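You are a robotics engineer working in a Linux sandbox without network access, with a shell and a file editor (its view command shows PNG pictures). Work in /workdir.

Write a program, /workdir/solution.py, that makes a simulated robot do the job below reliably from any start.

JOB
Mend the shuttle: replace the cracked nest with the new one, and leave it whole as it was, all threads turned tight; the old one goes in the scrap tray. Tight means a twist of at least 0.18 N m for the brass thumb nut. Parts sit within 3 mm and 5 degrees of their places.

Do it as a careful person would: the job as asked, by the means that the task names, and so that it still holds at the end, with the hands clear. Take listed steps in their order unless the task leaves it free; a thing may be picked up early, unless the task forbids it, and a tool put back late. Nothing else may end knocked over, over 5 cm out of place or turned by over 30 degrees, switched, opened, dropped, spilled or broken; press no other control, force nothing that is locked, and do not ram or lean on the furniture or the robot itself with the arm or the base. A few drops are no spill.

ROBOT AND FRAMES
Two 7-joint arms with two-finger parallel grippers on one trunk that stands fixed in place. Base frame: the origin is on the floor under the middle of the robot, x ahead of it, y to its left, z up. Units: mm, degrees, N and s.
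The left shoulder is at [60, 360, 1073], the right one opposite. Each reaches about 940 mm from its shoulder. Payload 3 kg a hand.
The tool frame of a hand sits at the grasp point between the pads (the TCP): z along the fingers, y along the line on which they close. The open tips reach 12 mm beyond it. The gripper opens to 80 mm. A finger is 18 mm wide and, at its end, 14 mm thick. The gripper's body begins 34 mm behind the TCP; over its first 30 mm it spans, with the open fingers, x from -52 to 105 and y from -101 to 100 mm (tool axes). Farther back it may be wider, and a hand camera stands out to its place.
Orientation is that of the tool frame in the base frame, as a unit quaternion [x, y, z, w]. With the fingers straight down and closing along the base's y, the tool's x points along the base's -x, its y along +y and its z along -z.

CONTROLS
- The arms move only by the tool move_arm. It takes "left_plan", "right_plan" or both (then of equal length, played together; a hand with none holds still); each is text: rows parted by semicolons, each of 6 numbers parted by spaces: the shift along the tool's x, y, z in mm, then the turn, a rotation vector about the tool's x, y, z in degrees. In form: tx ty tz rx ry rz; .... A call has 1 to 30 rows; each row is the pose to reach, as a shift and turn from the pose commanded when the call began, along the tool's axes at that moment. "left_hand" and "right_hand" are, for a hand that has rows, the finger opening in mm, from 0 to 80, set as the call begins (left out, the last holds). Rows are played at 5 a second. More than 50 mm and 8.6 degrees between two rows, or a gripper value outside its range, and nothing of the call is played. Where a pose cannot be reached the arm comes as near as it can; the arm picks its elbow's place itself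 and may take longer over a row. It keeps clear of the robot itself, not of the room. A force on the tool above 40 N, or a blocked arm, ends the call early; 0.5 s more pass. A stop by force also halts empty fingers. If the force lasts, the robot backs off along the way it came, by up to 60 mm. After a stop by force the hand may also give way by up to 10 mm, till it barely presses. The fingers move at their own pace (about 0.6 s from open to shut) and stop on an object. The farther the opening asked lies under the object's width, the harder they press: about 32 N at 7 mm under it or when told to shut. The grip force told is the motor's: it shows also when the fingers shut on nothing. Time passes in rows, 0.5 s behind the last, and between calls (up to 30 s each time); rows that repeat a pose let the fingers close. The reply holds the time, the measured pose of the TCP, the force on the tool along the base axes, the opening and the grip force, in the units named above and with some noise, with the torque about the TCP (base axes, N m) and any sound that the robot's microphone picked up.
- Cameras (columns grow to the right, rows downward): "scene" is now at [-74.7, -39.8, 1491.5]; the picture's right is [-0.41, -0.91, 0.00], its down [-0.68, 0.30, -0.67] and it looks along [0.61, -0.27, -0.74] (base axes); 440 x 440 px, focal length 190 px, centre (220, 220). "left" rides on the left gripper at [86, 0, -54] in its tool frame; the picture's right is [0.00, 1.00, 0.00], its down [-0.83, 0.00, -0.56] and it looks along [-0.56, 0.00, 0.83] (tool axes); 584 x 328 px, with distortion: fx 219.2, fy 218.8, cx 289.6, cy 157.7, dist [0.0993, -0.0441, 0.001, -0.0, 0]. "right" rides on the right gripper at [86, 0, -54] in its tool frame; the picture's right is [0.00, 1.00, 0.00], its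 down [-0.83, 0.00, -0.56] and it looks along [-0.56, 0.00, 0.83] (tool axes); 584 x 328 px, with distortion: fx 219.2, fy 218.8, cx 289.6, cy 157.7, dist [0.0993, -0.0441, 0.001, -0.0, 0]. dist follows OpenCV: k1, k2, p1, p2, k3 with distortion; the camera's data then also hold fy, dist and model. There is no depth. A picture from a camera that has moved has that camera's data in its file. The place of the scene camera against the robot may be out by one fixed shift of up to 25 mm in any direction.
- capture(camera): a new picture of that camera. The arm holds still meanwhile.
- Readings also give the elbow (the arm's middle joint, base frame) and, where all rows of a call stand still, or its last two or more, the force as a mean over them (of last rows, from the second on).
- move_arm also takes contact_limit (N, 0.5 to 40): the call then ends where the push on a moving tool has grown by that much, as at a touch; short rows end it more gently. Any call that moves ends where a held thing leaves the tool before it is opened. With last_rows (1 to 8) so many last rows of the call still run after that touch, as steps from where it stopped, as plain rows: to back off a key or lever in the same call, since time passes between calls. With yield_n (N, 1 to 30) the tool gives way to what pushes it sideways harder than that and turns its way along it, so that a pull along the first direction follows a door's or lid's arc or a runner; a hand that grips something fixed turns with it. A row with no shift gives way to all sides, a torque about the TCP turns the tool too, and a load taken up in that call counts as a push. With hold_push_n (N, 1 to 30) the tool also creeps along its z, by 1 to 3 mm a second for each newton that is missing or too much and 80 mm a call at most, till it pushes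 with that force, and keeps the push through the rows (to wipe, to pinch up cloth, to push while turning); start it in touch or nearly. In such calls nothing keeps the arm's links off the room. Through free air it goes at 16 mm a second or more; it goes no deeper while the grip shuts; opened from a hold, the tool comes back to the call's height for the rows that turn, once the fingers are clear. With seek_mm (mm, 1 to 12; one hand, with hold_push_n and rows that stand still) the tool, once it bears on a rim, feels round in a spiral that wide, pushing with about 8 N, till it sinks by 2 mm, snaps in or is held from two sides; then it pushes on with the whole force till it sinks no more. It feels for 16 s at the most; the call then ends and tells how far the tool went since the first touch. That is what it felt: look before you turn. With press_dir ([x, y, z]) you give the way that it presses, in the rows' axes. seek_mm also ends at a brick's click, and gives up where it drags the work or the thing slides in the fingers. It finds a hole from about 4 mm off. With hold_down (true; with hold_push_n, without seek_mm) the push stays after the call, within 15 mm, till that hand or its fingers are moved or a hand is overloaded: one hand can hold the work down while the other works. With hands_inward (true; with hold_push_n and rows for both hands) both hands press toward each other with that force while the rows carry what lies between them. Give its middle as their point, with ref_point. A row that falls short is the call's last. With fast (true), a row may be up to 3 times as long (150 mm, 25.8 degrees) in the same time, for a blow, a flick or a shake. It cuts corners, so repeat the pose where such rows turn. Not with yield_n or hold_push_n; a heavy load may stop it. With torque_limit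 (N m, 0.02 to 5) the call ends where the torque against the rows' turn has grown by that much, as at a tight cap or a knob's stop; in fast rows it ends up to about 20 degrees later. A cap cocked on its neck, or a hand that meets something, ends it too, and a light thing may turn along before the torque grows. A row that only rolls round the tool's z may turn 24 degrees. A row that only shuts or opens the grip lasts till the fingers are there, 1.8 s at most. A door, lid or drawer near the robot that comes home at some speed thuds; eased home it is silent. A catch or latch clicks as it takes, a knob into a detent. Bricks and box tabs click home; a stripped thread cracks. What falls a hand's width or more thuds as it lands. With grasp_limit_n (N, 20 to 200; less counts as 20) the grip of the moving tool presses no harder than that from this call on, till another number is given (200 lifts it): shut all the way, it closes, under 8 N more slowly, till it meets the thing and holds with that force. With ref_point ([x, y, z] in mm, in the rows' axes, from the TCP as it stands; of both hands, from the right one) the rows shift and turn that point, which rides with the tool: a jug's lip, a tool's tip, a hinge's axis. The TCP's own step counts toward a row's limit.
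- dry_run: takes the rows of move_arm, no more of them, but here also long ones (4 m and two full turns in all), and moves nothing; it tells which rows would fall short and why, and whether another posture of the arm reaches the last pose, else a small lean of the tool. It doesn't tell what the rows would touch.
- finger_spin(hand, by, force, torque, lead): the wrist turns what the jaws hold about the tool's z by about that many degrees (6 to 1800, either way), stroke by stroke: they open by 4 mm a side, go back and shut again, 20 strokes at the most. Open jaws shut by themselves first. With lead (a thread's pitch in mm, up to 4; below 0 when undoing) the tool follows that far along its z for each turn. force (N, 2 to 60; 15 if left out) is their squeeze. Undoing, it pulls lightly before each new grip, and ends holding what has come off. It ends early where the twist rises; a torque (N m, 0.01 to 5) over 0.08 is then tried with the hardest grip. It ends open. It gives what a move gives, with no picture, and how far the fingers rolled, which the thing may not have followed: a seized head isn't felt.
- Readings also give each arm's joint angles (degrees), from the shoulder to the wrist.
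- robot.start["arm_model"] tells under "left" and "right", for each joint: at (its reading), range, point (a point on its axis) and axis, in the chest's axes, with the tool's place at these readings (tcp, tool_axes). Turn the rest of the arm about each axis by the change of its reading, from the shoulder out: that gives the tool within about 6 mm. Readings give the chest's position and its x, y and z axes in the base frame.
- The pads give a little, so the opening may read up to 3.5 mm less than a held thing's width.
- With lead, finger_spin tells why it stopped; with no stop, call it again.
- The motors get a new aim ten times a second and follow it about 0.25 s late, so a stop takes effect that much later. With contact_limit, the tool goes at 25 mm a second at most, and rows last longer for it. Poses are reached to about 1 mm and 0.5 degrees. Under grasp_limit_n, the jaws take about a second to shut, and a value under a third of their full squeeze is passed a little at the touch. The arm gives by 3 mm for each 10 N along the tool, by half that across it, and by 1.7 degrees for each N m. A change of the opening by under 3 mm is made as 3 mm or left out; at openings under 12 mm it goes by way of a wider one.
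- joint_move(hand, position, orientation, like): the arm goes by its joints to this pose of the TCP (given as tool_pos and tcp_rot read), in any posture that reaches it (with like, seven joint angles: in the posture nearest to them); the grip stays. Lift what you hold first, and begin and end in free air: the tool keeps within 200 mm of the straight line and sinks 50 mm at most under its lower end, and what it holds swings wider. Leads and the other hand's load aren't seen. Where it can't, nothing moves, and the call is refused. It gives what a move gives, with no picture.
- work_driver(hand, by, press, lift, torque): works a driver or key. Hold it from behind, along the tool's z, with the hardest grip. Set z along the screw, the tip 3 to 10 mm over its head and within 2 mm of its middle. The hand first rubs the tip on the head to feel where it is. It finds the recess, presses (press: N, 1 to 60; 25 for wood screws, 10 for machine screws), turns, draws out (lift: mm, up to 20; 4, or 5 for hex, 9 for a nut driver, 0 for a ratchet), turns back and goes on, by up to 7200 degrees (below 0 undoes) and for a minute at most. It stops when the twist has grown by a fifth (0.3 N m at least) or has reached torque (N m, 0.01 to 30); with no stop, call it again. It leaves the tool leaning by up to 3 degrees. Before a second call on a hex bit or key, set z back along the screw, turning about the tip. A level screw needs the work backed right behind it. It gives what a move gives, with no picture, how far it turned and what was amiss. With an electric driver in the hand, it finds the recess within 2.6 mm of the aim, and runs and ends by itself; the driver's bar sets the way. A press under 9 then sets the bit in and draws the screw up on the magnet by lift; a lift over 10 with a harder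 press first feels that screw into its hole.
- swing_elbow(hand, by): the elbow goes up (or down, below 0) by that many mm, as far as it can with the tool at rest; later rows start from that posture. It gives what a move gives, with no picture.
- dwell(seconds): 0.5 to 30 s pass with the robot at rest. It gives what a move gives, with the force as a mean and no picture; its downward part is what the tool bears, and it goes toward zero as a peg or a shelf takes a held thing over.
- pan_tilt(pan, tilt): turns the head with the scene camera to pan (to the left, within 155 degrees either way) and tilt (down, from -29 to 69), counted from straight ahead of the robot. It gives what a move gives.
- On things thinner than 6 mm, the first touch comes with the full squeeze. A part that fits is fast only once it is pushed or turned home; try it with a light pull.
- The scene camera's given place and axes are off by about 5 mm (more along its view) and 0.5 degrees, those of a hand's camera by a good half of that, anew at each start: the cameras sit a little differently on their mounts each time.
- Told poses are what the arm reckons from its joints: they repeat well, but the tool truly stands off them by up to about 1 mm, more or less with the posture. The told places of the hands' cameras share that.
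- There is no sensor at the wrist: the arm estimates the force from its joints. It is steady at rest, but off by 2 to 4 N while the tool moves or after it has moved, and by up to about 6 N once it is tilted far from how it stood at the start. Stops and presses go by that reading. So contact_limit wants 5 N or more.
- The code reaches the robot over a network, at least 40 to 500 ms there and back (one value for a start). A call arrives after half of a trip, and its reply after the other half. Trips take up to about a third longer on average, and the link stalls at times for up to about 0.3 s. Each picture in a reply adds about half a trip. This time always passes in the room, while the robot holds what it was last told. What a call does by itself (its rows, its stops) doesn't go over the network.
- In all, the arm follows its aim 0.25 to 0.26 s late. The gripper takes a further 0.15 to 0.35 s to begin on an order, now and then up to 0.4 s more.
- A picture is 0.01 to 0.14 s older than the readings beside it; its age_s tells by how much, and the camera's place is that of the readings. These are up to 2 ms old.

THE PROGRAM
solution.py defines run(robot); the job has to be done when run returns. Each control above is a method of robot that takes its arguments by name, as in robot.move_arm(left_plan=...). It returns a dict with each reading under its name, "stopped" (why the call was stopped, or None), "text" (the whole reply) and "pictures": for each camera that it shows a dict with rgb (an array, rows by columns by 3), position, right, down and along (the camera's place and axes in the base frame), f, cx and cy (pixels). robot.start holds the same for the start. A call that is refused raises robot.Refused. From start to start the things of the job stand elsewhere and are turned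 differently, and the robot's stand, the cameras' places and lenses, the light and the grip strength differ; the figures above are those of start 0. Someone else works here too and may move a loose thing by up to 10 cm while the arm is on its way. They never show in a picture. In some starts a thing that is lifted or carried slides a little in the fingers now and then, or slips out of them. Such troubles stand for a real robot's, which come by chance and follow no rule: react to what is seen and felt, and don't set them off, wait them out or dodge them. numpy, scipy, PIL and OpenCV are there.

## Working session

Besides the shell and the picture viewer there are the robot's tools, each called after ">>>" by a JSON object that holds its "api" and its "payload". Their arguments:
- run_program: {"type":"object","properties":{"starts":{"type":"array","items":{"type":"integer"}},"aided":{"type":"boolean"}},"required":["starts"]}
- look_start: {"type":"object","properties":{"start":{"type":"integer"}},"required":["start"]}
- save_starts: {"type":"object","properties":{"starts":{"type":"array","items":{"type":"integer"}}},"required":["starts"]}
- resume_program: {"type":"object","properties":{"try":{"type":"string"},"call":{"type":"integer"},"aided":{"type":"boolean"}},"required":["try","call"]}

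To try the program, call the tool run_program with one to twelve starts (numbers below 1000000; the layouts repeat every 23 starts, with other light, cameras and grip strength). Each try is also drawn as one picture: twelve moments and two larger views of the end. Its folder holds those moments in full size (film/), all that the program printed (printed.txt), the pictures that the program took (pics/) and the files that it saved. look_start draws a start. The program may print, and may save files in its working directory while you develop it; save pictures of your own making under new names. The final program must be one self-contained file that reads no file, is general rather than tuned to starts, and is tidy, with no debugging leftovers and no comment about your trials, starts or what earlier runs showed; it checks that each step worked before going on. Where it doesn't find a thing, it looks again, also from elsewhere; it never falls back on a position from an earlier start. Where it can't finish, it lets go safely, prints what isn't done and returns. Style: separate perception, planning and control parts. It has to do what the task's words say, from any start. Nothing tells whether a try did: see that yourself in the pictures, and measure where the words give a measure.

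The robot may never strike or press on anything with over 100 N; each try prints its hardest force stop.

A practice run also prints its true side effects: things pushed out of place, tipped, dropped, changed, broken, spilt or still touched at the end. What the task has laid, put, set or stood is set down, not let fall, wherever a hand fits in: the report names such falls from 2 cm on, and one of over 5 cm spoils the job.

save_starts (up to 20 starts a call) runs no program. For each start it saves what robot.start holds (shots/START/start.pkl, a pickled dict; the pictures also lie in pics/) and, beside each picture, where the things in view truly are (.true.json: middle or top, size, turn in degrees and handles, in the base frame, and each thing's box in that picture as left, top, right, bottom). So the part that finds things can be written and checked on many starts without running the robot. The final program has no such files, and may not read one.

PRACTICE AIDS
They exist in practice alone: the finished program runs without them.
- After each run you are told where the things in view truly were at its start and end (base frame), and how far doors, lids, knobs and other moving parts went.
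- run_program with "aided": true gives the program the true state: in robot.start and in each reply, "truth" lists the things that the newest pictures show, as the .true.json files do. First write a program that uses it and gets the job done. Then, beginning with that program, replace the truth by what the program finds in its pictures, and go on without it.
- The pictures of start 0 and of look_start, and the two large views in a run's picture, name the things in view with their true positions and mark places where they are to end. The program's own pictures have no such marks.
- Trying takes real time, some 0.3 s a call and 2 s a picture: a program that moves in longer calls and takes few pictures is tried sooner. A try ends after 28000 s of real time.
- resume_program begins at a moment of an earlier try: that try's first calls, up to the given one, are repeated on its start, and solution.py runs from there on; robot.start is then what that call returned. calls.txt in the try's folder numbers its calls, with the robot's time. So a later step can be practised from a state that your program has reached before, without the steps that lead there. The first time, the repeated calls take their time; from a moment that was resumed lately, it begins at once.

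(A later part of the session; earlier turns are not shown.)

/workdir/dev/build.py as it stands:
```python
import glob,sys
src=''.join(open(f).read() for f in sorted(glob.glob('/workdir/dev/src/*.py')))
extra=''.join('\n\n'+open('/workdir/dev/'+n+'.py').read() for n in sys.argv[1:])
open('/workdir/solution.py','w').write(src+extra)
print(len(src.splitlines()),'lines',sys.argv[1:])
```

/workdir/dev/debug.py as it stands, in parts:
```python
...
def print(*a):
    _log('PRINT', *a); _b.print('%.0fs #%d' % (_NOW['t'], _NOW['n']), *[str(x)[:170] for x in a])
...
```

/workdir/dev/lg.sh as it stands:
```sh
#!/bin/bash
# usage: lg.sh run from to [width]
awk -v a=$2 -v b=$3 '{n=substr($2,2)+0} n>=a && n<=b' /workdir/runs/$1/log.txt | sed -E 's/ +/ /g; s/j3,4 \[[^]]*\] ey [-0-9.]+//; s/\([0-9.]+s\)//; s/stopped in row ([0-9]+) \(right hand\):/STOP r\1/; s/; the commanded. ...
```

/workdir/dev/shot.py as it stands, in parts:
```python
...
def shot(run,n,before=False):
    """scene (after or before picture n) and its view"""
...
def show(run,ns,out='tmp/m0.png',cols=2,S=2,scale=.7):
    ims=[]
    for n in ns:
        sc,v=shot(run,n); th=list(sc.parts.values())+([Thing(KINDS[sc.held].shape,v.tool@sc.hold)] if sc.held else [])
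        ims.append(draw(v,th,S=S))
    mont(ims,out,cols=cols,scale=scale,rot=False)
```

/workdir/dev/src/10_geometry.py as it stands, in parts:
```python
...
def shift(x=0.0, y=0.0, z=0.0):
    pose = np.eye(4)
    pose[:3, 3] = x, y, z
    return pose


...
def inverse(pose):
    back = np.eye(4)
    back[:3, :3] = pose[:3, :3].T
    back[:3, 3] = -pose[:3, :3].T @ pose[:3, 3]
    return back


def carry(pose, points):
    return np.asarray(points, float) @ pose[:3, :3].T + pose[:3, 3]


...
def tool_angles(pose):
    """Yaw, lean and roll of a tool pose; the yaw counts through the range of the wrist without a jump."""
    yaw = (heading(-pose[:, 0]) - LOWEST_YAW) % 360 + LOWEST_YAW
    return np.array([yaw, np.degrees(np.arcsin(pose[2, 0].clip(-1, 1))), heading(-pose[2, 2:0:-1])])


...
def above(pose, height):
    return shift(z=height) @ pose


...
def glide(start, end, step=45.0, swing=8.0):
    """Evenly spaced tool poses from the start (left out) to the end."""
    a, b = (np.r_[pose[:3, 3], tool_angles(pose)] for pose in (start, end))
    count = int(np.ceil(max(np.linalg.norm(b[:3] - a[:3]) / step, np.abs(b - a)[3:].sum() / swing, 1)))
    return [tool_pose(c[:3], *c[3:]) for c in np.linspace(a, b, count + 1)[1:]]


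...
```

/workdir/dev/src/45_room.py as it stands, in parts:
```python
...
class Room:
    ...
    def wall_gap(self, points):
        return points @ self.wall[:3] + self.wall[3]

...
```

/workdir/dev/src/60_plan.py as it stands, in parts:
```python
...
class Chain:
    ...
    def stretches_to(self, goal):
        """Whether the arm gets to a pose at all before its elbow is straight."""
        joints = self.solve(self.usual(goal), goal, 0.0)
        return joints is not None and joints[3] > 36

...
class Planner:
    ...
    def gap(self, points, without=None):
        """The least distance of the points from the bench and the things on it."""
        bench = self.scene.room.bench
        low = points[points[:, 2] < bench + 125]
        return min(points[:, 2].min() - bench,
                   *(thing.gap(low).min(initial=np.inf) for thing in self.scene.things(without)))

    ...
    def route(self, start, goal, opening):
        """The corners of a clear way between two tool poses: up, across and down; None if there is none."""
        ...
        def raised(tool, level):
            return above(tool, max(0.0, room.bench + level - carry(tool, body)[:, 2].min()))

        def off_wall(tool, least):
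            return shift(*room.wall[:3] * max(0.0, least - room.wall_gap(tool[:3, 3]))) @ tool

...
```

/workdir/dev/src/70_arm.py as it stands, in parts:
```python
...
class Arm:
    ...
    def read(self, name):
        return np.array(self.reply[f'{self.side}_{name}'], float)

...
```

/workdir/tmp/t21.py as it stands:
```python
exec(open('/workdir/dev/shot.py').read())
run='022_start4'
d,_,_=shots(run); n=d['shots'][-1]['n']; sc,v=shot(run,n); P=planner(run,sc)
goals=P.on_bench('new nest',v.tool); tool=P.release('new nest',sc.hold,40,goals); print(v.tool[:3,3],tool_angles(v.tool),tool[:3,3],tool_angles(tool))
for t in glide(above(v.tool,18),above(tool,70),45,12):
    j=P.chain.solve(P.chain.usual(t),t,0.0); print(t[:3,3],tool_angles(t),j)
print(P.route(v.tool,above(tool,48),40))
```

```bash
cd /workdir && python - <<'E'
def sub(f,a,b,n=1):
    s=open(f).read(); assert s.count(a)>=1,(f,a); open(f,'w').write(s.replace(a,b) if n==0 else s.replace(a,b,n))
P='dev/src/60_plan.py'
s=open(P).read()
i=s.index('        def off_wall(tool, least):'); 
new='''        def drawn_in(tool, from_wall, reach):
            """The tool at least so far from the wall, and at most so far out from the shoulder."""
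            tool = shift(*room.wall[:3] * max(0.0, from_wall - room.wall_gap(tool[:3, 3]))) @ tool
            out = (tool[:3, 3] - self.chain.shoulder)[:2]
            return shift(*out * min(0.0, reach / np.linalg.norm(out) - 1)) @ tool

        def clear(tool):
            points = carry(tool, body)
            return room.gap(points).min() >= room_margin and self.gap(points) >= 5

        def ways(level, limits):
            """Turning on the way, or only at its end, or only at its beginning."""
            first, last = raised(start, level), raised(goal, level)
            a, b = drawn_in(first, *limits), drawn_in(last, *limits)
            across = shift(*(b - a)[:3, 3])
            for middle in ([], [raised(across @ a, level)], [raised(inverse(across) @ b, level)]):
                yield [first, a, *middle, b, last]

        room_margin = min(11.0, *(room.wall_gap(carry(tool, body)).min() for tool in (start, goal))) - 1
        for level, limits in itertools.product(range(72 if scene.missing else 48, 260, 12),
                                               ((0, np.inf), (150, np.inf), (150, 600))):
            for corners in ways(level, limits):
                legs = [leg for leg in itertools.pairwise(corners) if not np.allclose(*leg)]
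                if (all(clear(tool) for leg in legs for tool in glide(*leg, 10, 5))
                        and all(self.chain.stretches_to(tool) for leg in legs for tool in glide(*leg, 45, 12))):
                    return corners + [goal]
        return None
'''
open(P,'w').write(s[:i]+new)
E
cat >> tmp/t21.py <<'E'
t0=time.time(); r=P.route(v.tool,above(tool,48),40); print(time.time()-t0)
for t in r or []: print(t[:3,3],tool_angles(t))
E
python tmp/t21.py | tail -9; cat tmp/p1.py
```

```text
       [  -0.66,    0.5 ,   -0.56, -440.14],
       [   0.64,   -0.  ,   -0.77,  795.09],
       [   0.  ,    0.  ,    0.  ,    1.  ]])]
0.6330106258392334
[ 859.32 -230.08  819.42] [-114.1    40.14    0.48]
[ 652.13 -263.75  819.42] [-114.1    40.14    0.48]
[ 656.21 -426.41  819.09] [60.   39.85  0.02]
[ 769.92 -440.14  819.09] [60.   39.85  0.02]
[ 769.92 -440.14  795.09] [60.   39.85  0.02]
exec(open('dev/load.py').read())
LL=logs(); S=pickle.load(open('tmp/shuttles.pkl','rb')); R=pickle.load(open('tmp/rooms.pkl','rb'))
def scene_of(s):
    sc=Scene(); pose=S[s][2]; sc.shuttle=Thing(SHUTTLE,pose); sc.parts={n:t.moved(pose) for n,t in AS_FOUND.items()}; sc.mounted=set(sc.parts)
    r=Room.__new__(Room); r.__dict__=dict(R[s][1]); r.grid=r.origin+r.CELL*np.moveaxis(np.indices((115,160,56)),0,-1); sc.room=r
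    dz=shift(z=pose[2,3]-720)
    sc.parts['tray']=Thing(TRAY,dz@R[s][2]['tray']); sc.parts['new nest']=Thing(NEST,dz@R[s][2]['new'])
    return sc,Planner(Chain(LL[s]['start'],'right'),sc)
def sh(t): return 'None' if t is None else '%s %s'%(t[:3,3].round(),tool_angles(t).round())
def shg(g): return 'None' if g is None else sh(g.tool)+' off %.0f dz %.0f op %d'%(g.hold[0,3],g.hold[2,3],g.opening)
if __name__=='__main__':
  for s in LL:
    sc,pl=scene_of(s); t0=time.time()
    print(s,'strokes',[pl.stroke(n) for n in NUTS],'reach',[[pl.chain.reaches(tool_pose(sc.seat(n)[:3,3]+[0,0,3],y),sc.room) for y in (-100,120)] for n in NUTS],'%.1f'%(time.time()-t0))
    for n in NUTS:
        t=tool_pose(sc.seat(n)[:3,3]+[0,0,25],120); sc.take(n,shift(z=3)@turn('y',180)); t0=time.time()
        g=pl.release(n,sc.hold,27,pl.on_bench(n,t)); r=pl.route(t,above(g,48),27)
        print('   park',sh(g),'route z',r and r[0][2,3].round(),'%.1f'%(time.time()-t0)); sc.put(g@sc.hold)
    t0=time.time(); g=pl.grasp('old nest',pl.in_tray,120); print('   old',shg(g),'->',g and sh(pl.release('old nest',g.hold,40,pl.in_tray)),'%.1f'%(time.time()-t0))
    if g: sc.take('old nest',g.hold); sc.put(pl.release('old nest',g.hold,40,pl.in_tray)@g.hold); assert sc.in_tray('old nest')
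    t0=time.time(); g=pl.grasp('new nest',pl.on_studs,0); print('   new',shg(g),'->',g and sh(pl.release('new nest',g.hold,40,pl.on_studs)),'%.1f'%(time.time()-t0))
    if not g:
        t0=time.time(); go=pl.on_bench('new nest',tool_pose(sc.parts['new nest'].at)); g=pl.grasp('new nest',go,0); print('   stage',shg(g),'->',g and sh(pl.release('new nest',g.hold,40,go)),'%.1f'%(time.time()-t0))
```

```bash
cd /workdir && python dev/build.py debug && python -c "import solution"
```

```text
1837 lines ['debug']
```

>>> {"api": "run_program", "payload": {"starts": [4,1,2,3,6,7], "aided": true}}

```text
start 4: the program ran to its end; ended at 624 s after 304 calls; force stops 0; side effects: none; picture: runs/023_start4/film.png
truly, at the start (base frame, mm): new nest middle [864.0, -220.0, 732.0], turned -114.0 degrees; brass thumb nut middle [770.0, -257.0, 765.0], turned -90.0 degrees; brass thumb nut middle [770.0, -333.0, 765.0], turned -90.0 degrees; cracked nest middle [770.0, -295.0, 744.0], turned -90.0 degrees; scrap tray top [672.0, -58.0, 724.0], turned -81.0 degrees; white plug middle [605.0, 92.0, 726.0], turned 180.0 degrees; white plug middle [651.0, 92.0, 726.0], turned -180.0 degrees; white test lead middle [628.0, 209.0, 722.0]; scrap tray middle [672.0, -58.0, 740.0], turned -81.0 degrees
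truly, at the end (base frame, mm): new nest middle [770.0, -295.0, 744.0], turned 90.0 degrees; brass thumb nut middle [770.0, -257.0, 765.0], turned 26.0 degrees; brass thumb nut middle [770.0, -333.0, 765.0], turned -176.0 degrees; cracked nest middle [671.0, -59.0, 736.0], turned -171.0 degrees; scrap tray top [672.0, -58.0, 724.0], turned -81.0 degrees; scrap tray middle [672.0, -58.0, 740.0], turned -81.0 degrees; white test lead middle [628.0, 209.0, 722.0]; white plug middle [651.0, 92.0, 726.0], turned -180.0 degrees; white plug middle [605.0, 92.0, 726.0], turned 180.0 degrees; power lever middle [772.0, 207.0, 811.0], turned to -22.0 degrees (shut -22.0, open 22.0); green test lead middle [791.0, 56.0, 722.0]; green plug middle [908.0, 33.0, 726.0], turned -90.0 degrees
truly, parts that move: power lever turns from -22 (shut) to 22 (open) degrees: -22 at the start, -22 to -22 on the way, -22 at the end
338s #162 Trouble: the first nut slipped out of the fingers
364s #178 Trouble: the first nut slipped out of the fingers
624s #304 The shuttle is mended.

start 1: the program ran to its end; ended at 539 s after 265 calls; force stops 0; side effects: none; picture: runs/023_start1/film.png
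truly, at the start (base frame, mm): new nest middle [824.0, -380.0, 732.0], turned 61.0 degrees; brass thumb nut middle [770.0, -207.0, 765.0], turned -90.0 degrees; brass thumb nut middle [770.0, -283.0, 765.0], turned -90.0 degrees; cracked nest middle [770.0, -245.0, 744.0], turned -90.0 degrees; scrap tray top [695.0, -41.0, 724.0], turned -89.0 degrees; white plug middle [605.0, 142.0, 726.0], turned 180.0 degrees; white plug middle [651.0, 142.0, 726.0], turned -180.0 degrees; scrap tray middle [695.0, -41.0, 740.0], turned -89.0 degrees; white test lead middle [628.0, 259.0, 722.0]; power lever middle [772.0, 257.0, 811.0], turned to -22.0 degrees (shut -22.0, open 22.0); green test lead middle [791.0, 106.0, 722.0]
truly, at the end (base frame, mm): new nest middle [770.0, -245.0, 744.0], turned 90.0 degrees; brass thumb nut middle [770.0, -207.0, 765.0], turned 20.0 degrees; brass thumb nut middle [770.0, -283.0, 765.0], turned 21.0 degrees; cracked nest middle [694.0, -41.0, 736.0], turned 166.0 degrees; scrap tray top [695.0, -41.0, 724.0], turned -89.0 degrees; scrap tray middle [695.0, -41.0, 740.0], turned -89.0 degrees; white test lead middle [628.0, 259.0, 722.0]; white plug middle [605.0, 142.0, 726.0], turned 180.0 degrees; power lever middle [772.0, 257.0, 811.0], turned to -22.0 degrees (shut -22.0, open 22.0); white plug middle [651.0, 142.0, 726.0], turned -180.0 degrees; green test lead middle [791.0, 106.0, 722.0]
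truly, parts that move: power lever turns from -22 (shut) to 22 (open) degrees: -22 at the start, -22 to -22 on the way, -22 at the end
539s #265 The shuttle is mended.

start 2: the program ran to its end; ended at 519 s after 274 calls; force stops 0; side effects: none; picture: runs/023_start2/film.png
truly, at the start (base frame, mm): new nest middle [692.0, -368.0, 732.0], turned -85.0 degrees; brass thumb nut middle [770.0, -207.0, 765.0], turned -90.0 degrees; brass thumb nut middle [770.0, -283.0, 765.0], turned -90.0 degrees; cracked nest middle [770.0, -245.0, 744.0], turned -90.0 degrees; scrap tray top [750.0, -14.0, 724.0], turned -90.0 degrees; white plug middle [605.0, 142.0, 726.0], turned 180.0 degrees; white plug middle [651.0, 142.0, 726.0], turned -180.0 degrees
truly, at the end (base frame, mm): new nest middle [770.0, -245.0, 744.0], turned 90.0 degrees; brass thumb nut middle [770.0, -207.0, 765.0], turned -24.0 degrees; brass thumb nut middle [770.0, -283.0, 765.0], turned -24.0 degrees; cracked nest middle [749.0, -14.0, 736.0], turned 180.0 degrees; scrap tray top [750.0, -14.0, 724.0], turned -90.0 degrees; scrap tray middle [750.0, -14.0, 740.0], turned -90.0 degrees; white test lead middle [628.0, 259.0, 722.0]; white plug middle [605.0, 142.0, 726.0], turned 180.0 degrees; power lever middle [772.0, 257.0, 811.0], turned to -22.0 degrees (shut -22.0, open 22.0); white plug middle [651.0, 142.0, 726.0], turned -180.0 degrees; green test lead middle [791.0, 106.0, 722.0]; leaflet middle [1028.0, -219.0, 853.0], turned -76.0 degrees
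truly, parts that move: power lever turns from -22 (shut) to 22 (open) degrees: -22 at the start, -22 to -22 on the way, -22 at the end
519s #274 The shuttle is mended.

start 3: the program ran to its end; ended at 508 s after 264 calls; force stops 0; side effects: none; picture: runs/023_start3/film.png
truly, at the start (base frame, mm): new nest middle [650.0, -316.0, 732.0], turned 109.0 degrees; brass thumb nut middle [770.0, -257.0, 765.0], turned -90.0 degrees; brass thumb nut middle [770.0, -333.0, 765.0], turned -90.0 degrees; cracked nest middle [770.0, -295.0, 744.0], turned -90.0 degrees; scrap tray top [715.0, -65.0, 724.0], turned -85.0 degrees; white plug middle [605.0, 92.0, 726.0], turned 180.0 degrees; white plug middle [651.0, 92.0, 726.0], turned -180.0 degrees; scrap tray middle [715.0, -65.0, 740.0], turned -85.0 degrees; white test lead middle [628.0, 209.0, 722.0]; power lever middle [772.0, 207.0, 811.0], turned to -22.0 degrees (shut -22.0, open 22.0); green test lead middle [791.0, 56.0, 722.0]; green plug middle [908.0, 33.0, 726.0], turned -90.0 degrees; green plug middle [908.0, 79.0, 726.0], turned -90.0 degrees
truly, at the end (base frame, mm): new nest middle [770.0, -295.0, 744.0], turned -90.0 degrees; brass thumb nut middle [770.0, -257.0, 765.0], turned -21.0 degrees; brass thumb nut middle [770.0, -333.0, 765.0], turned 23.0 degrees; cracked nest middle [716.0, -64.0, 736.0], turned -174.0 degrees; scrap tray top [715.0, -64.0, 724.0], turned -85.0 degrees; scrap tray middle [715.0, -64.0, 740.0], turned -85.0 degrees; white test lead middle [628.0, 209.0, 722.0]; white plug middle [651.0, 92.0, 726.0], turned -180.0 degrees; white plug middle [605.0, 92.0, 726.0], turned 180.0 degrees; power lever middle [772.0, 207.0, 811.0],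 turned to -22.0 degrees (shut -22.0, open 22.0); green test lead middle [791.0, 56.0, 722.0]; green plug middle [908.0, 33.0, 726.0], turned -90.0 degrees; leaflet middle [1043.0, -235.0, 853.0], turned -109.0 degrees
truly, parts that move: power lever turns from -22 (shut) to 22 (open) degrees: -22 at the start, -22 to -22 on the way, -22 at the end
508s #264 The shuttle is mended.

start 6: the program ran to its end; ended at 586 s after 260 calls; force stops 0; side effects: none; picture: runs/023_start6/film.png
truly, at the start (base frame, mm): new nest middle [661.0, -352.0, 732.0], turned 17.0 degrees; brass thumb nut middle [770.0, -257.0, 765.0], turned -90.0 degrees; brass thumb nut middle [770.0, -333.0, 765.0], turned -90.0 degrees; cracked nest middle [770.0, -295.0, 744.0], turned -90.0 degrees; scrap tray top [723.0, -58.0, 724.0], turned -97.0 degrees; white plug middle [605.0, 92.0, 726.0], turned 180.0 degrees; white plug middle [651.0, 92.0, 726.0], turned -180.0 degrees; white test lead middle [628.0, 209.0, 722.0]
truly, at the end (base frame, mm): new nest middle [770.0, -295.0, 744.0], turned 90.0 degrees; brass thumb nut middle [770.0, -257.0, 765.0], turned 29.0 degrees; brass thumb nut middle [770.0, -333.0, 765.0], turned 19.0 degrees; cracked nest middle [722.0, -58.0, 736.0], turned 173.0 degrees; scrap tray top [723.0, -58.0, 724.0], turned -97.0 degrees; scrap tray middle [723.0, -58.0, 740.0], turned -97.0 degrees; white test lead middle [628.0, 209.0, 722.0]; white plug middle [651.0, 92.0, 726.0], turned -180.0 degrees; white plug middle [605.0, 92.0, 726.0], turned 180.0 degrees; power lever middle [772.0, 207.0, 811.0], turned to -22.0 degrees (shut -22.0, open 22.0); green test lead middle [791.0, 56.0, 722.0]; green plug middle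 [908.0, 33.0, 726.0], turned -90.0 degrees
truly, parts that move: power lever turns from -22 (shut) to 22 (open) degrees: -22 at the start, -22 to -22 on the way, -22 at the end
586s #260 The shuttle is mended.

start 7: the program ran to its end; ended at 342 s after 163 calls; force stops 0; side effects: none; picture: runs/023_start7/film.png
truly, at the start (base frame, mm): new nest middle [760.0, -374.0, 732.0], turned -178.0 degrees; brass thumb nut middle [770.0, -207.0, 765.0], turned -90.0 degrees; brass thumb nut middle [770.0, -283.0, 765.0], turned -90.0 degrees; cracked nest middle [770.0, -245.0, 744.0], turned -90.0 degrees; scrap tray top [735.0, -14.0, 724.0], turned -103.0 degrees; white plug middle [605.0, 142.0, 726.0], turned 180.0 degrees; white plug middle [651.0, 142.0, 726.0], turned -180.0 degrees; scrap tray middle [735.0, -14.0, 740.0], turned -103.0 degrees; white test lead middle [628.0, 259.0, 722.0]
truly, at the end (base frame, mm): new nest middle [764.0, -392.0, 772.0], turned -92.0 degrees; brass thumb nut middle [660.0, -201.0, 729.0], turned 113.0 degrees; brass thumb nut middle [656.0, -275.0, 729.0], turned 93.0 degrees; cracked nest middle [734.0, -13.0, 736.0], turned -13.0 degrees; scrap tray top [735.0, -14.0, 724.0], turned -103.0 degrees; leaflet middle [998.0, -167.0, 853.0], turned -91.0 degrees; white test lead middle [628.0, 259.0, 722.0]; white plug middle [605.0, 142.0, 726.0], turned 180.0 degrees; power lever middle [772.0, 257.0, 811.0], turned to -22.0 degrees (shut -22.0, open 22.0); white plug middle [651.0, 142.0, 726.0], turned -180.0 degrees; scrap tray middle [735.0, -14.0, 740.0], turned -103.0 degrees
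truly, parts that move: power lever turns from -22 (shut) to 22 (open) degrees: -22 at the start, -22 to -22 on the way, -22 at the end
212s #102 Trouble: the second nut slipped out of the fingers
282s #138 Trouble: the arm fell short of its aim
330s #159 Trouble: the new nest cannot be set down as it is held
Traceback (most recent call last):
  File "solution.py", line 1923, in run
    try: _run(_Robot(robot))
         ~~~~^^^^^^^^^^^^^^^
  File "solution.py", line 1833, in run
    stage()
    ~~~~~^^
  File "solution.py", line 1800, in work
    step(name)
    ~~~~^^^^^^
  File "solution.py", line 1871, in g
    t0 = _time.process_time(); r = f(self, *a, **k)
                                   ~^^^^^^^^^^^^^^^
  File "solution.py", line 1740, in fit
    self.fetch(name, self.planner.on_studs)
    ~~~~~~~~~~^^^^^^^^^^^^^^^^^^^^^^^^^^^^^
  File "solution.py", line 1492, in fetch
    self.pick_up(name, goals)
    ~~~~~~~~~~~~^^^^^^^^^^^^^
  File "solution.py", line 1871, in g
    t0 = _time.process_time(); r = f(self, *a, **k)
                                   ~^^^^^^^^^^^^^^^
  File "solution.py", line 1502, in pick_up
    grasp = next(filter(None, (self.planner.grasp(name, choice, self.arm.yaw) for choice in choices)), None)
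  File "solution.py", line 1502, in <genexpr>
    grasp = next(filter(None, (self.planner.grasp(name, choice, self.arm.yaw) for choice in choices)), None)
                               ~~~~~~~~~~~~~~~~~~^^^^^^^^^^^^^^^^^^^^^^^^^^^^
  File "solution.py", line 1871, in g
    t0 = _time.process_time(); r = f(self, *a, **k)
                                   ~^^^^^^^^^^^^^^^
  File "solution.py", line 1103, in grasp
    thing, room = self.scene.parts[name], self.scene.room
                  ~~~~~~~~~~~~~~~~^^^^^^
KeyError: 'new nest'
```

```bash
cd /workdir && dev/lg.sh 023_start7 98 165 200
```

```text
 206.2 #98 m10 -> [ 769.4 -206.5 778.5] [120.2 0.3 0. ] w 26.2 g 42.3 F [-0.9, -1.0, -1.4] Tz -0.07  
 208.5 #99 m8 contact_limit=6 -> [ 769.1 -206.6 786.4] [120. 0.3 0. ] w 26.2 g 41.5 F [-1.7, -0.2, -3.7] Tz -0.08  
 209.7 #100 m1 contact_limit=15 -> [ 769.3 -206.6 796.2] [120. 0.3 0. ] w 26.2 g 42.0 F [0.8, 0.1, -3.1] Tz -0.19  
 209.7 #101 . in_hand 0.93 [ 0.5 -0.1 4.3] axis [ -0.3 -0. -57.3] 
 209.7 #101 . observe shuttle 0.82 [ 769.5 -244.8 719.7] h90.0 t0.0, orange 1.00, brass 0.96  
 209.7 #101 SET_ASIDE
 209.7 #101 SET_DOWN
 212.1 #102 m8 -> [ 682.3 -191.4 788.9] [100.3 0. 0.2] w 0.0 g 32.5 F [1.4, -0.2, -0.4] Tz 0.0  STOP r5 the held thing left the tool
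 212.1 #102 PRINT Trouble: the second nut slipped out of the fingers
 212.1 #102 BACK_OFF
 213.3 #103 m1 hand=12.0 -> [ 682.5 -191.6 788.9] [100.2 -0.2 0. ] w 11.9 g 0.1 F [0.3, 0.0, -0.6] Tz 0.05  
 214.6 #104 m1 contact_limit=15 -> [ 682.3 -191.6 800. ] [100.2 -0.2 0. ] w 11.9 g 0.0 F [0.3, -0.6, -2.4] Tz -0.08  
 214.6 #104 HUNT second nut
 215.6 #105 m1 -> [ 682.2 -191.7 803.4] [100.2 -0.2 0. ] w 11.9 g 0.0 F [-0.6, -0.8, -1.9] Tz -0.03  
 219.2 #106 m14 hand=80.0 -> [ 629.7 -191.4 870. ] [ 0. -0.1 0.2] w 79.8 g 0.0 F [-0.3, 0.6, -1.9] Tz -0.06  
 219.2 #107 . anywhere brass 0.93 [ 660.4 -201.5 725.5] h90.0 t180.0 
 219.2 #107 . observe orange 0.94, green 0.92, brass 0.95  
 219.2 #107 . anywhere brass 0.93 [ 660.4 -201.5 725.5] h90.0 t180.0 
 219.2 #107 . anywhere brass 0.93 [ 659.9 -201.5 726.5] h90.0 t179.5 
 219.2 #107 EXAMINE second nut
 222.6 #108 m3 -> [ 645.7 -201.7 819.6] [ 0.1 0.1 -0.2] w 79.8 g 0.0 F [-1.2, -0.5, 0.6] Tz -0.04  
 222.6 #109 . anywhere brass 0.92 [ 660.3 -201.5 725.5] h90.0 t180.0 
 222.6 #109 . observe orange 0.95, green 0.95, brass 0.93  
 225.9 #110 m8 -> [ 652.7 -213.4 819.9] [55. 0.1 -0.1] w 79.8 g 0.0 F [0.5, -0.4, -0.5] Tz 0.1  
 225.9 #111 . anywhere brass 0.92 [ 660.3 -201.3 725.5] h180.0 t180.0 
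 225.9 #111 . observe orange 0.97, brass 0.82 
 230.8 #112 m15 -> [ 652.8 -189.1 820.2] [-54.9 0.1 0.1] w 79.8 g 0.1 F [0.9, -1.1, -0.4] Tz -0.03  
 230.8 #113 . anywhere brass 0.91 [ 660.2 -201.9 725.5] h152.0 t180.0 
 230.8 #113 . observe green 0.97, brass 0.95 
 230.8 #113 . anywhere brass 0.91 [ 660.1 -201.6 725.5] h150.0 t180.0 
 230.8 #113 . identify second nut [ 660.1 -201.6 725.5] h150.0 t180.0 
 230.8 #113 SCRAP old nest
 230.8 #113 PICK_UP old nest
 230.8 #113 . grasp old nest [ 769.5 -244.8 749.7] [-90. -0. -0.] off [0. 0. 6.] op 57 
 235.0 #114 m6 hand=57.0 -> [ 769.2 -245.1 804.2] [-90.2 -0.2 -0. ] w 56.7 g 0.0 F [-0.4, 0.4, -1.5] Tz -0.12  
 235.0 #115 . observe shuttle 0.77 [ 769.6 -245.3 719.9] h90.1 t0.0, green 0.97, brass 0.97, brass 0.92 
 235.0 #115 . grasp old nest [ 769.6 -245.3 749.9] [-89.9 -0. -0. ] off [0. 0. 6.] op 57 
 236.6 #116 m1 hand=57.0 -> [ 769.3 -245.7 804.7] [-90. -0.2 -0. ] w 56.7 g 0.0 F [0.2, 0.9, -0.7] Tz 0.2  
 239.6 #117 m2 contact_limit=8 -> [ 769.7 -245.3 750. ] [-90.2 -0.2 -0. ] w 56.7 g 0.1 F [-0.4, -0.9, -0.7] Tz -0.09  
 239.6 #118 . observe shuttle 0.73 [ 769.4 -245.1 719.5] h90.0 t0.0, brass 0.92, brass 0.90 
 242.3 #119 m2 hand=0.0 -> [ 769.8 -245.3 750.5] [-90.1 0.2 0. ] w 39.5 g 41.9 F [0.9, -0.8, -0.5] Tz 0.16  
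 245.4 #120 m2 contact_limit=15 -> [ 769.8 -245.4 805.3] [-90.1 0.2 0. ] w 39.5 g 41.8 F [0.3, -0.4, -3.1] Tz -0.07  
 245.4 #121 . in_hand 0.93 [-0.3 -0.1 6.9] axis [ 0.7 -0.1 -57.3] 
 245.4 #121 . observe shuttle 0.92 [ 769.5 -245.3 719.8] h90.1 t0.0, brass 0.96, brass 0.92 
 245.4 #121 SET_DOWN
 251.2 #122 m20 -> [628.1 -68.9 790.6] [-12.7 0.7 -0. ] w 39.5 g 42.4 F [-0.1, 0.0, -2.9] Tz 0.04  
 253.3 #123 m7 -> [733.7 -14.2 790.3] [-12.7 0.7 -0. ] w 39.5 g 41.7 F [-1.1, 0.0, -1.6] Tz 0.13  
 253.3 #124 . in_hand 0.95 [-0.4 -0.1 7. ] axis [ 0.6 -0.1 -57.3] 
 253.3 #124 . observe orange 0.93 
 255.1 #125 m1 -> [733.7 -13.3 791.2] [-12.7 0.7 -0. ] w 39.5 g 42.2 F [-0.7, -1.1, -2.2] Tz -0.08  
 259.0 #126 m16 contact_limit=6 -> [733.7 -13.1 742.4] [-12.7 0.3 0. ] w 39.5 g 42.1 F [-0.1, -1.0, -0.2] Tz 0.0  STOP r8 the force on the tool changed by as much as was asked
 259.0 #126 . touch_down -0.1 
 260.4 #127 m1 hand=51.5 -> [733.6 -13. 742.4] [-12.7 0.2 0. ] w 51.4 g 0.0 F [-0.1, -0.9, -0.1] Tz 0.0  
 263.4 #128 m2 contact_limit=15 -> [733.5 -13. 796.9] [-12.7 0.2 0. ] w 51.4 g 0.0 F [-0.2, -0.2, -0.9] Tz 0.12  
 263.4 #129 . observe orange 0.93, olive 0.94 
 263.4 #129 FIT new nest
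 263.4 #129 PICK_UP new nest
 263.4 #129 . grasp new nest [ 759.5 -374.7 734.5] [ 1.9 -0. -0. ] off [0. 0. 3.] op 50 
 268.2 #130 m17 hand=50.0 -> [ 759. -374.7 789.1] [1.7 0.5 0.1] w 51.4 g 0.1 F [0.6, 0.0, -1.6] Tz 0.0  
 268.2 #131 . observe green 0.94 
 268.2 #131 . grasp new nest [ 759.7 -374. 734.5] [ 1.9 -0. -0. ] off [0. 0. 3.] op 50 
 269.6 #132 m1 hand=50.0 -> [ 759.2 -373.9 789.3] [1.7 0.3 0.1] w 51.4 g 0.0 F [1.0, -0.6, -2.1] Tz -0.11  
 272.5 #133 m2 contact_limit=8 -> [ 759.9 -373.8 735.4] [2.2 0. 0.2] w 51.4 g 0.0 F [0.7, -0.5, 0.2] Tz -0.03  
 272.5 #134 . observe green 0.90 
 274.5 #135 m2 hand=0.0 -> [ 759.7 -373.9 734.3] [2.2 0. 0.2] w 39.5 g 42.3 F [0.3, 0.0, 0.3] Tz 0.05  
 277.4 #136 m2 contact_limit=15 -> [ 759.4 -374.1 789.7] [2.2 0. 0.2] w 39.5 g 41.7 F [-1.1, 0.1, -2.5] Tz -0.1  
 277.4 #137 . in_hand 0.92 [ 0. -0.1 3.1] axis [ 0.3 -0.1 -57.3] 
 277.4 #137 . observe 
 282.1 #138 m13 -> [ 770.7 -246.1 793.1] [90.4 0.5 0.3] w 39.5 g 41.6 F [-1.3, -2.0, 6.0] Tz 0.17  
 282.1 #138 PRINT Trouble: the arm fell short of its aim
 282.1 #138 BACK_OFF
 283.6 #139 m4 contact_limit=12 -> [ 769.3 -245.8 795.6] [90.2 -0.2 0.2] w 39.5 g 41.3 F [0.1, 0.1, -3.2] Tz -0.06  
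 284.8 #140 m1 hand=51.5 -> [ 769.2 -245.8 796.8] [90.2 -0.2 0.2] w 51.8 g 0.1 F [0.0, 0.4, -1.8] Tz -0.12  
 285.8 #141 m1 contact_limit=15 -> [ 769.9 -245.7 804.3] [90.2 -0.2 0.2] w 51.8 g 0.0 F [-0.3, -1.0, -2.4] Tz -0.03  
 285.8 #141 HUNT new nest
 289.2 #142 m13 hand=80.0 -> [ 718.3 -246.3 870.2] [ 0.1 -0.2 0.2] w 79.8 g 0.0 F [0.8, -0.2, -1.3] Tz -0.02  
 289.2 #143 . anywhere green 0.50 [ 784.1 -267.2 751.7] h105.6 t90.0 
 289.2 #143 . observe orange 0.91, olive 0.85, brass 0.92, brass 0.93  
 289.2 #143 . anywhere green 0.50 [ 784.1 -267.2 751.7] h105.6 t90.0 
 289.2 #143 . anywhere green 0.63 [ 764.3 -263.4 776.7] h118.1 t9.1 
 289.2 #143 EXAMINE new nest
 294.1 #144 m3 -> [ 764.4 -263.2 848.7] [0.2 0.1 0.2] w 79.8 g 0.0 F [0.2, 1.0, -1.8] Tz 0.05  
 294.1 #145 . anywhere green 0.52 [ 786.7 -266.8 743.5] h102.6 t0.0 
 294.1 #145 . observe shuttle 0.71 [ 769.3 -245. 719.8] h90.1 t0.0, orange 1.00  
 297.3 #146 m8 -> [ 764.6 -263. 849.7] [54.9 0.1 -0.1] w 79.8 g 0.1 F [0.8, -0.8, -0.2] Tz -0.17  
 297.3 #147 . anywhere green 0.53 [948.1 -68.2 771.7] h168.1 t90.0 
 297.3 #147 . observe shuttle 0.81 [ 769.3 -245.1 719.4] h90.1 t0.0, orange 0.92, brass 0.81, brass 0.95  
 302.4 #148 m15 -> [ 764.3 -263.3 850.1] [-55. -0.2 0.2] w 79.8 g 0.1 F [-0.1, -0.8, -0.5] Tz -0.03  
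 302.4 #149 . anywhere green 0.54 [ 780.9 -266. 743.5] h95.4 t0.0 
 302.4 #149 . observe shuttle 0.70 [ 769.4 -244.8 719.9] h90.0 t0.0, brass 0.91  
 302.4 #149 . anywhere green 0.49 [ 780.9 -264.7 743.5] h95.6 t0.0 
 302.4 #149 . anywhere green 0.89 [ 773.9 -262.7 766.7] h87.5 t151.6 
 302.4 #149 . identify new nest [ 773.9 -262.7 766.7] h87.5 t151.6 
 302.4 #149 FIT new nest
 302.4 #149 PICK_UP new nest
 302.4 #149 . grasp None 
 302.4 #149 . grasp None 
 302.4 #149 . grasp new nest [ 773.9 -262.7 769.7] [87.4 -0. -0.2] off [ 0. -0. 3.] op 57 
 313.8 #150 m19 hand=57.0 -> [ 773.6 -262.3 824.2] [87.5 0.1 -0.2] w 56.7 g 0.0 F [-0.1, -0.8, 1.3] Tz 0.08  
 313.8 #151 . observe shuttle 0.90 [ 769.3 -244.9 719.3] h90.0 t0.0, orange 0.97, olive 0.98, green 0.97, brass 0.88, brass 0.97  
 313.8 #151 . grasp None 
 313.8 #151 . grasp None 
 313.8 #151 . grasp new nest [ 773.9 -262.3 769.7] [87.5 -0. -0.2] off [ 0. -0. 3.] op 57 
 318.8 #152 m1 hand=57.0 -> [ 773.7 -262.2 824.4] [87.4 0.1 -0.2] w 56.7 g 0.0 F [-0.2, -0.9, 1.2] Tz 0.09  
 321.8 #153 m2 contact_limit=8 -> [ 773.9 -262.2 770.3] [87.4 0.1 -0.2] w 56.7 g 0.0 F [0.2, -1.5, 0.4] Tz -0.02  
 321.8 #154 . observe shuttle 0.76 [ 769.4 -245.4 719.6] h90.1 t0.0, green 0.90, brass 0.89, brass 0.96  
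 324.3 #155 m2 hand=0.0 -> [ 774. -262.2 769.9] [87.4 0.1 -0.2] w 39.9 g 42.0 F [-0.6, -1.6, 0.2] Tz -0.02  
 327.3 #156 m2 contact_limit=15 -> [ 773.8 -262.2 824.9] [87.4 0.1 -0.2] w 39.9 g 42.2 F [0.5, 0.6, -2.4] Tz 0.0  
 327.3 #157 . in_hand 0.92 [ 0.6 -0. 3.4] axis [27.6 -0.1 50.2] 
 327.3 #157 . observe shuttle 0.92 [ 769.2 -244.7 719.2] h90.1 t0.0, orange 1.00, olive 0.97, brass 0.88, brass 0.97  
 327.3 #157 SET_ASIDE
 327.3 #157 SET_DOWN
 330.4 #158 m8 -> [ 763.9 -398.1 822.4] [87.3 53. 0.4] w 39.9 g 42.0 F [1.8, -1.0, -3.7] Tz -0.13  
 330.4 #159 . in_hand 0.90 [-0.9 -0. 1. ] axis [24.1 0.1 52. ] 
 330.4 #159 . observe  ERR new nest [-0.2 2.7 -0.2] 
 330.4 #159 PRINT Trouble: the new nest cannot be set down as it is held
 330.4 #159 BACK_OFF
 330.4 #159 FIT new nest
 330.4 #159 SET_ASIDE
 330.4 #159 LAY_DOWN
 335.8 #160 m20 contact_limit=6 -> [ 764.1 -398.3 782.2] [87.1 52.9 0.4] w 39.9 g 42.1 F [2.0, -1.2, -2.6] Tz -0.04  
 338.1 #161 m20 contact_limit=6 -> [ 764.1 -397.7 774.3] [87.6 53.1 -0.1] w 39.9 g 42.0 F [1.0, -1.1, -2.7] Tz 0.07  STOP r7 the force on the tool changed by as much as was asked
 339.2 #162 m1 hand=51.9 -> [ 764. -397.8 774.2] [87.6 53.1 -0.1] w 51.8 g 0.1 F [0.7, -1.1, -2.7] Tz 0.06  
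 342.1 #163 m2 contact_limit=15 -> [ 763.1 -398. 829. ] [87.6 53. -0.2] w 51.8 g 0.1 F [1.8, -0.8, -3.1] Tz -0.21  
 342.1 #163 PICK_UP new nest
 342.1 #163 Traceback (most recent call last):
```

View /workdir/runs/023_start7/film.png

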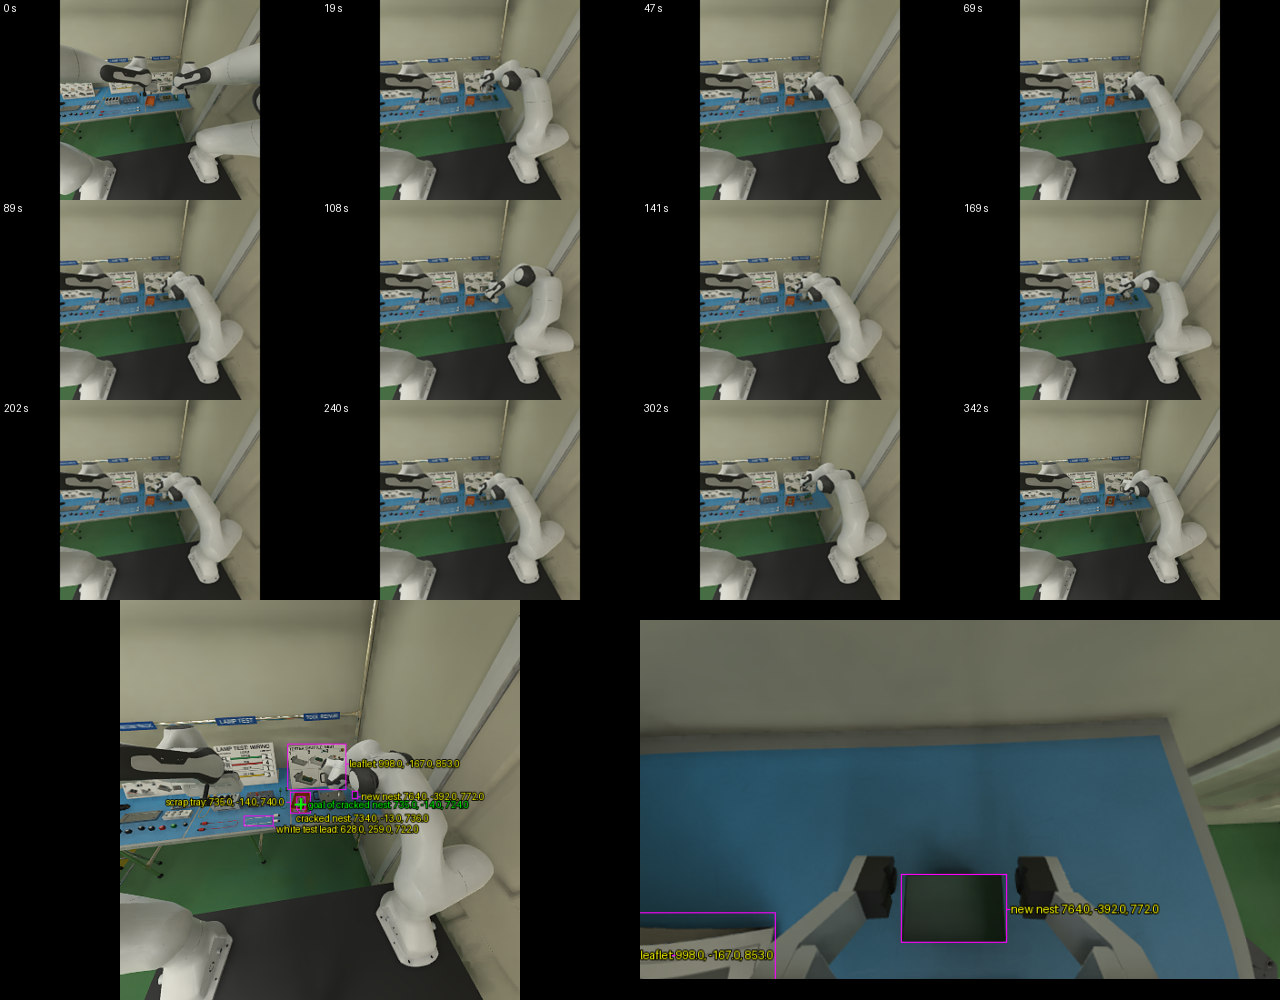

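```bash
cd /workdir && ls runs/023_start7 runs/023_start7/film; grep -n "" runs/023_start7/calls.txt | sed -n 136,143p | cut -c1-900; grep " #138 \| #139 " runs/023_start7/log.txt | cut -c1-400; cat > tmp/t23.py <<'E'
exec(open('/workdir/dev/shot.py').read())
show('023_start7',[137,143,145,151,157,159],cols=2,S=2,scale=.65)
E
python tmp/t23.py
```

```text
runs/023_start7:
calls.txt
film
film.png
log.txt
pics
printed.txt
shots.pkl
solution.py

runs/023_start7/film:
00_0s.png
01_19s.png
02_47s.png
03_69s.png
04_89s.png
05_108s.png
06_141s.png
07_169s.png
08_202s.png
09_240s.png
10_302s.png
11_342s.png
136:136 277.4 s move_arm
137:137 277.8 s capture
138:138 282.1 s move_arm
139:139 283.6 s move_arm
140:140 284.8 s move_arm
141:141 285.8 s move_arm
142:142 289.2 s move_arm
143:143 289.5 s capture
 282.1 #138    move_ plan=13 -> [ 770.7 -246.1  793.1] [90.4  0.5  0.3] w 39.5 g 41.6 F [-1.3, -2.0, 6.0] Tz 0.17 j3,4 [18.1, 82.3] ey -361.0 
 282.1 #138 PRINT Trouble: the arm fell short of its aim
 282.1 #138 BACK_OFF
 283.6 #139    move_ plan=4 contact_limit=12 -> [ 769.3 -245.8  795.6] [90.2 -0.2  0.2] w 39.5 g 41.3 F [0.1, 0.1, -3.2] Tz -0.06 j3,4 [18.5, 83.0] ey -363.0 
```

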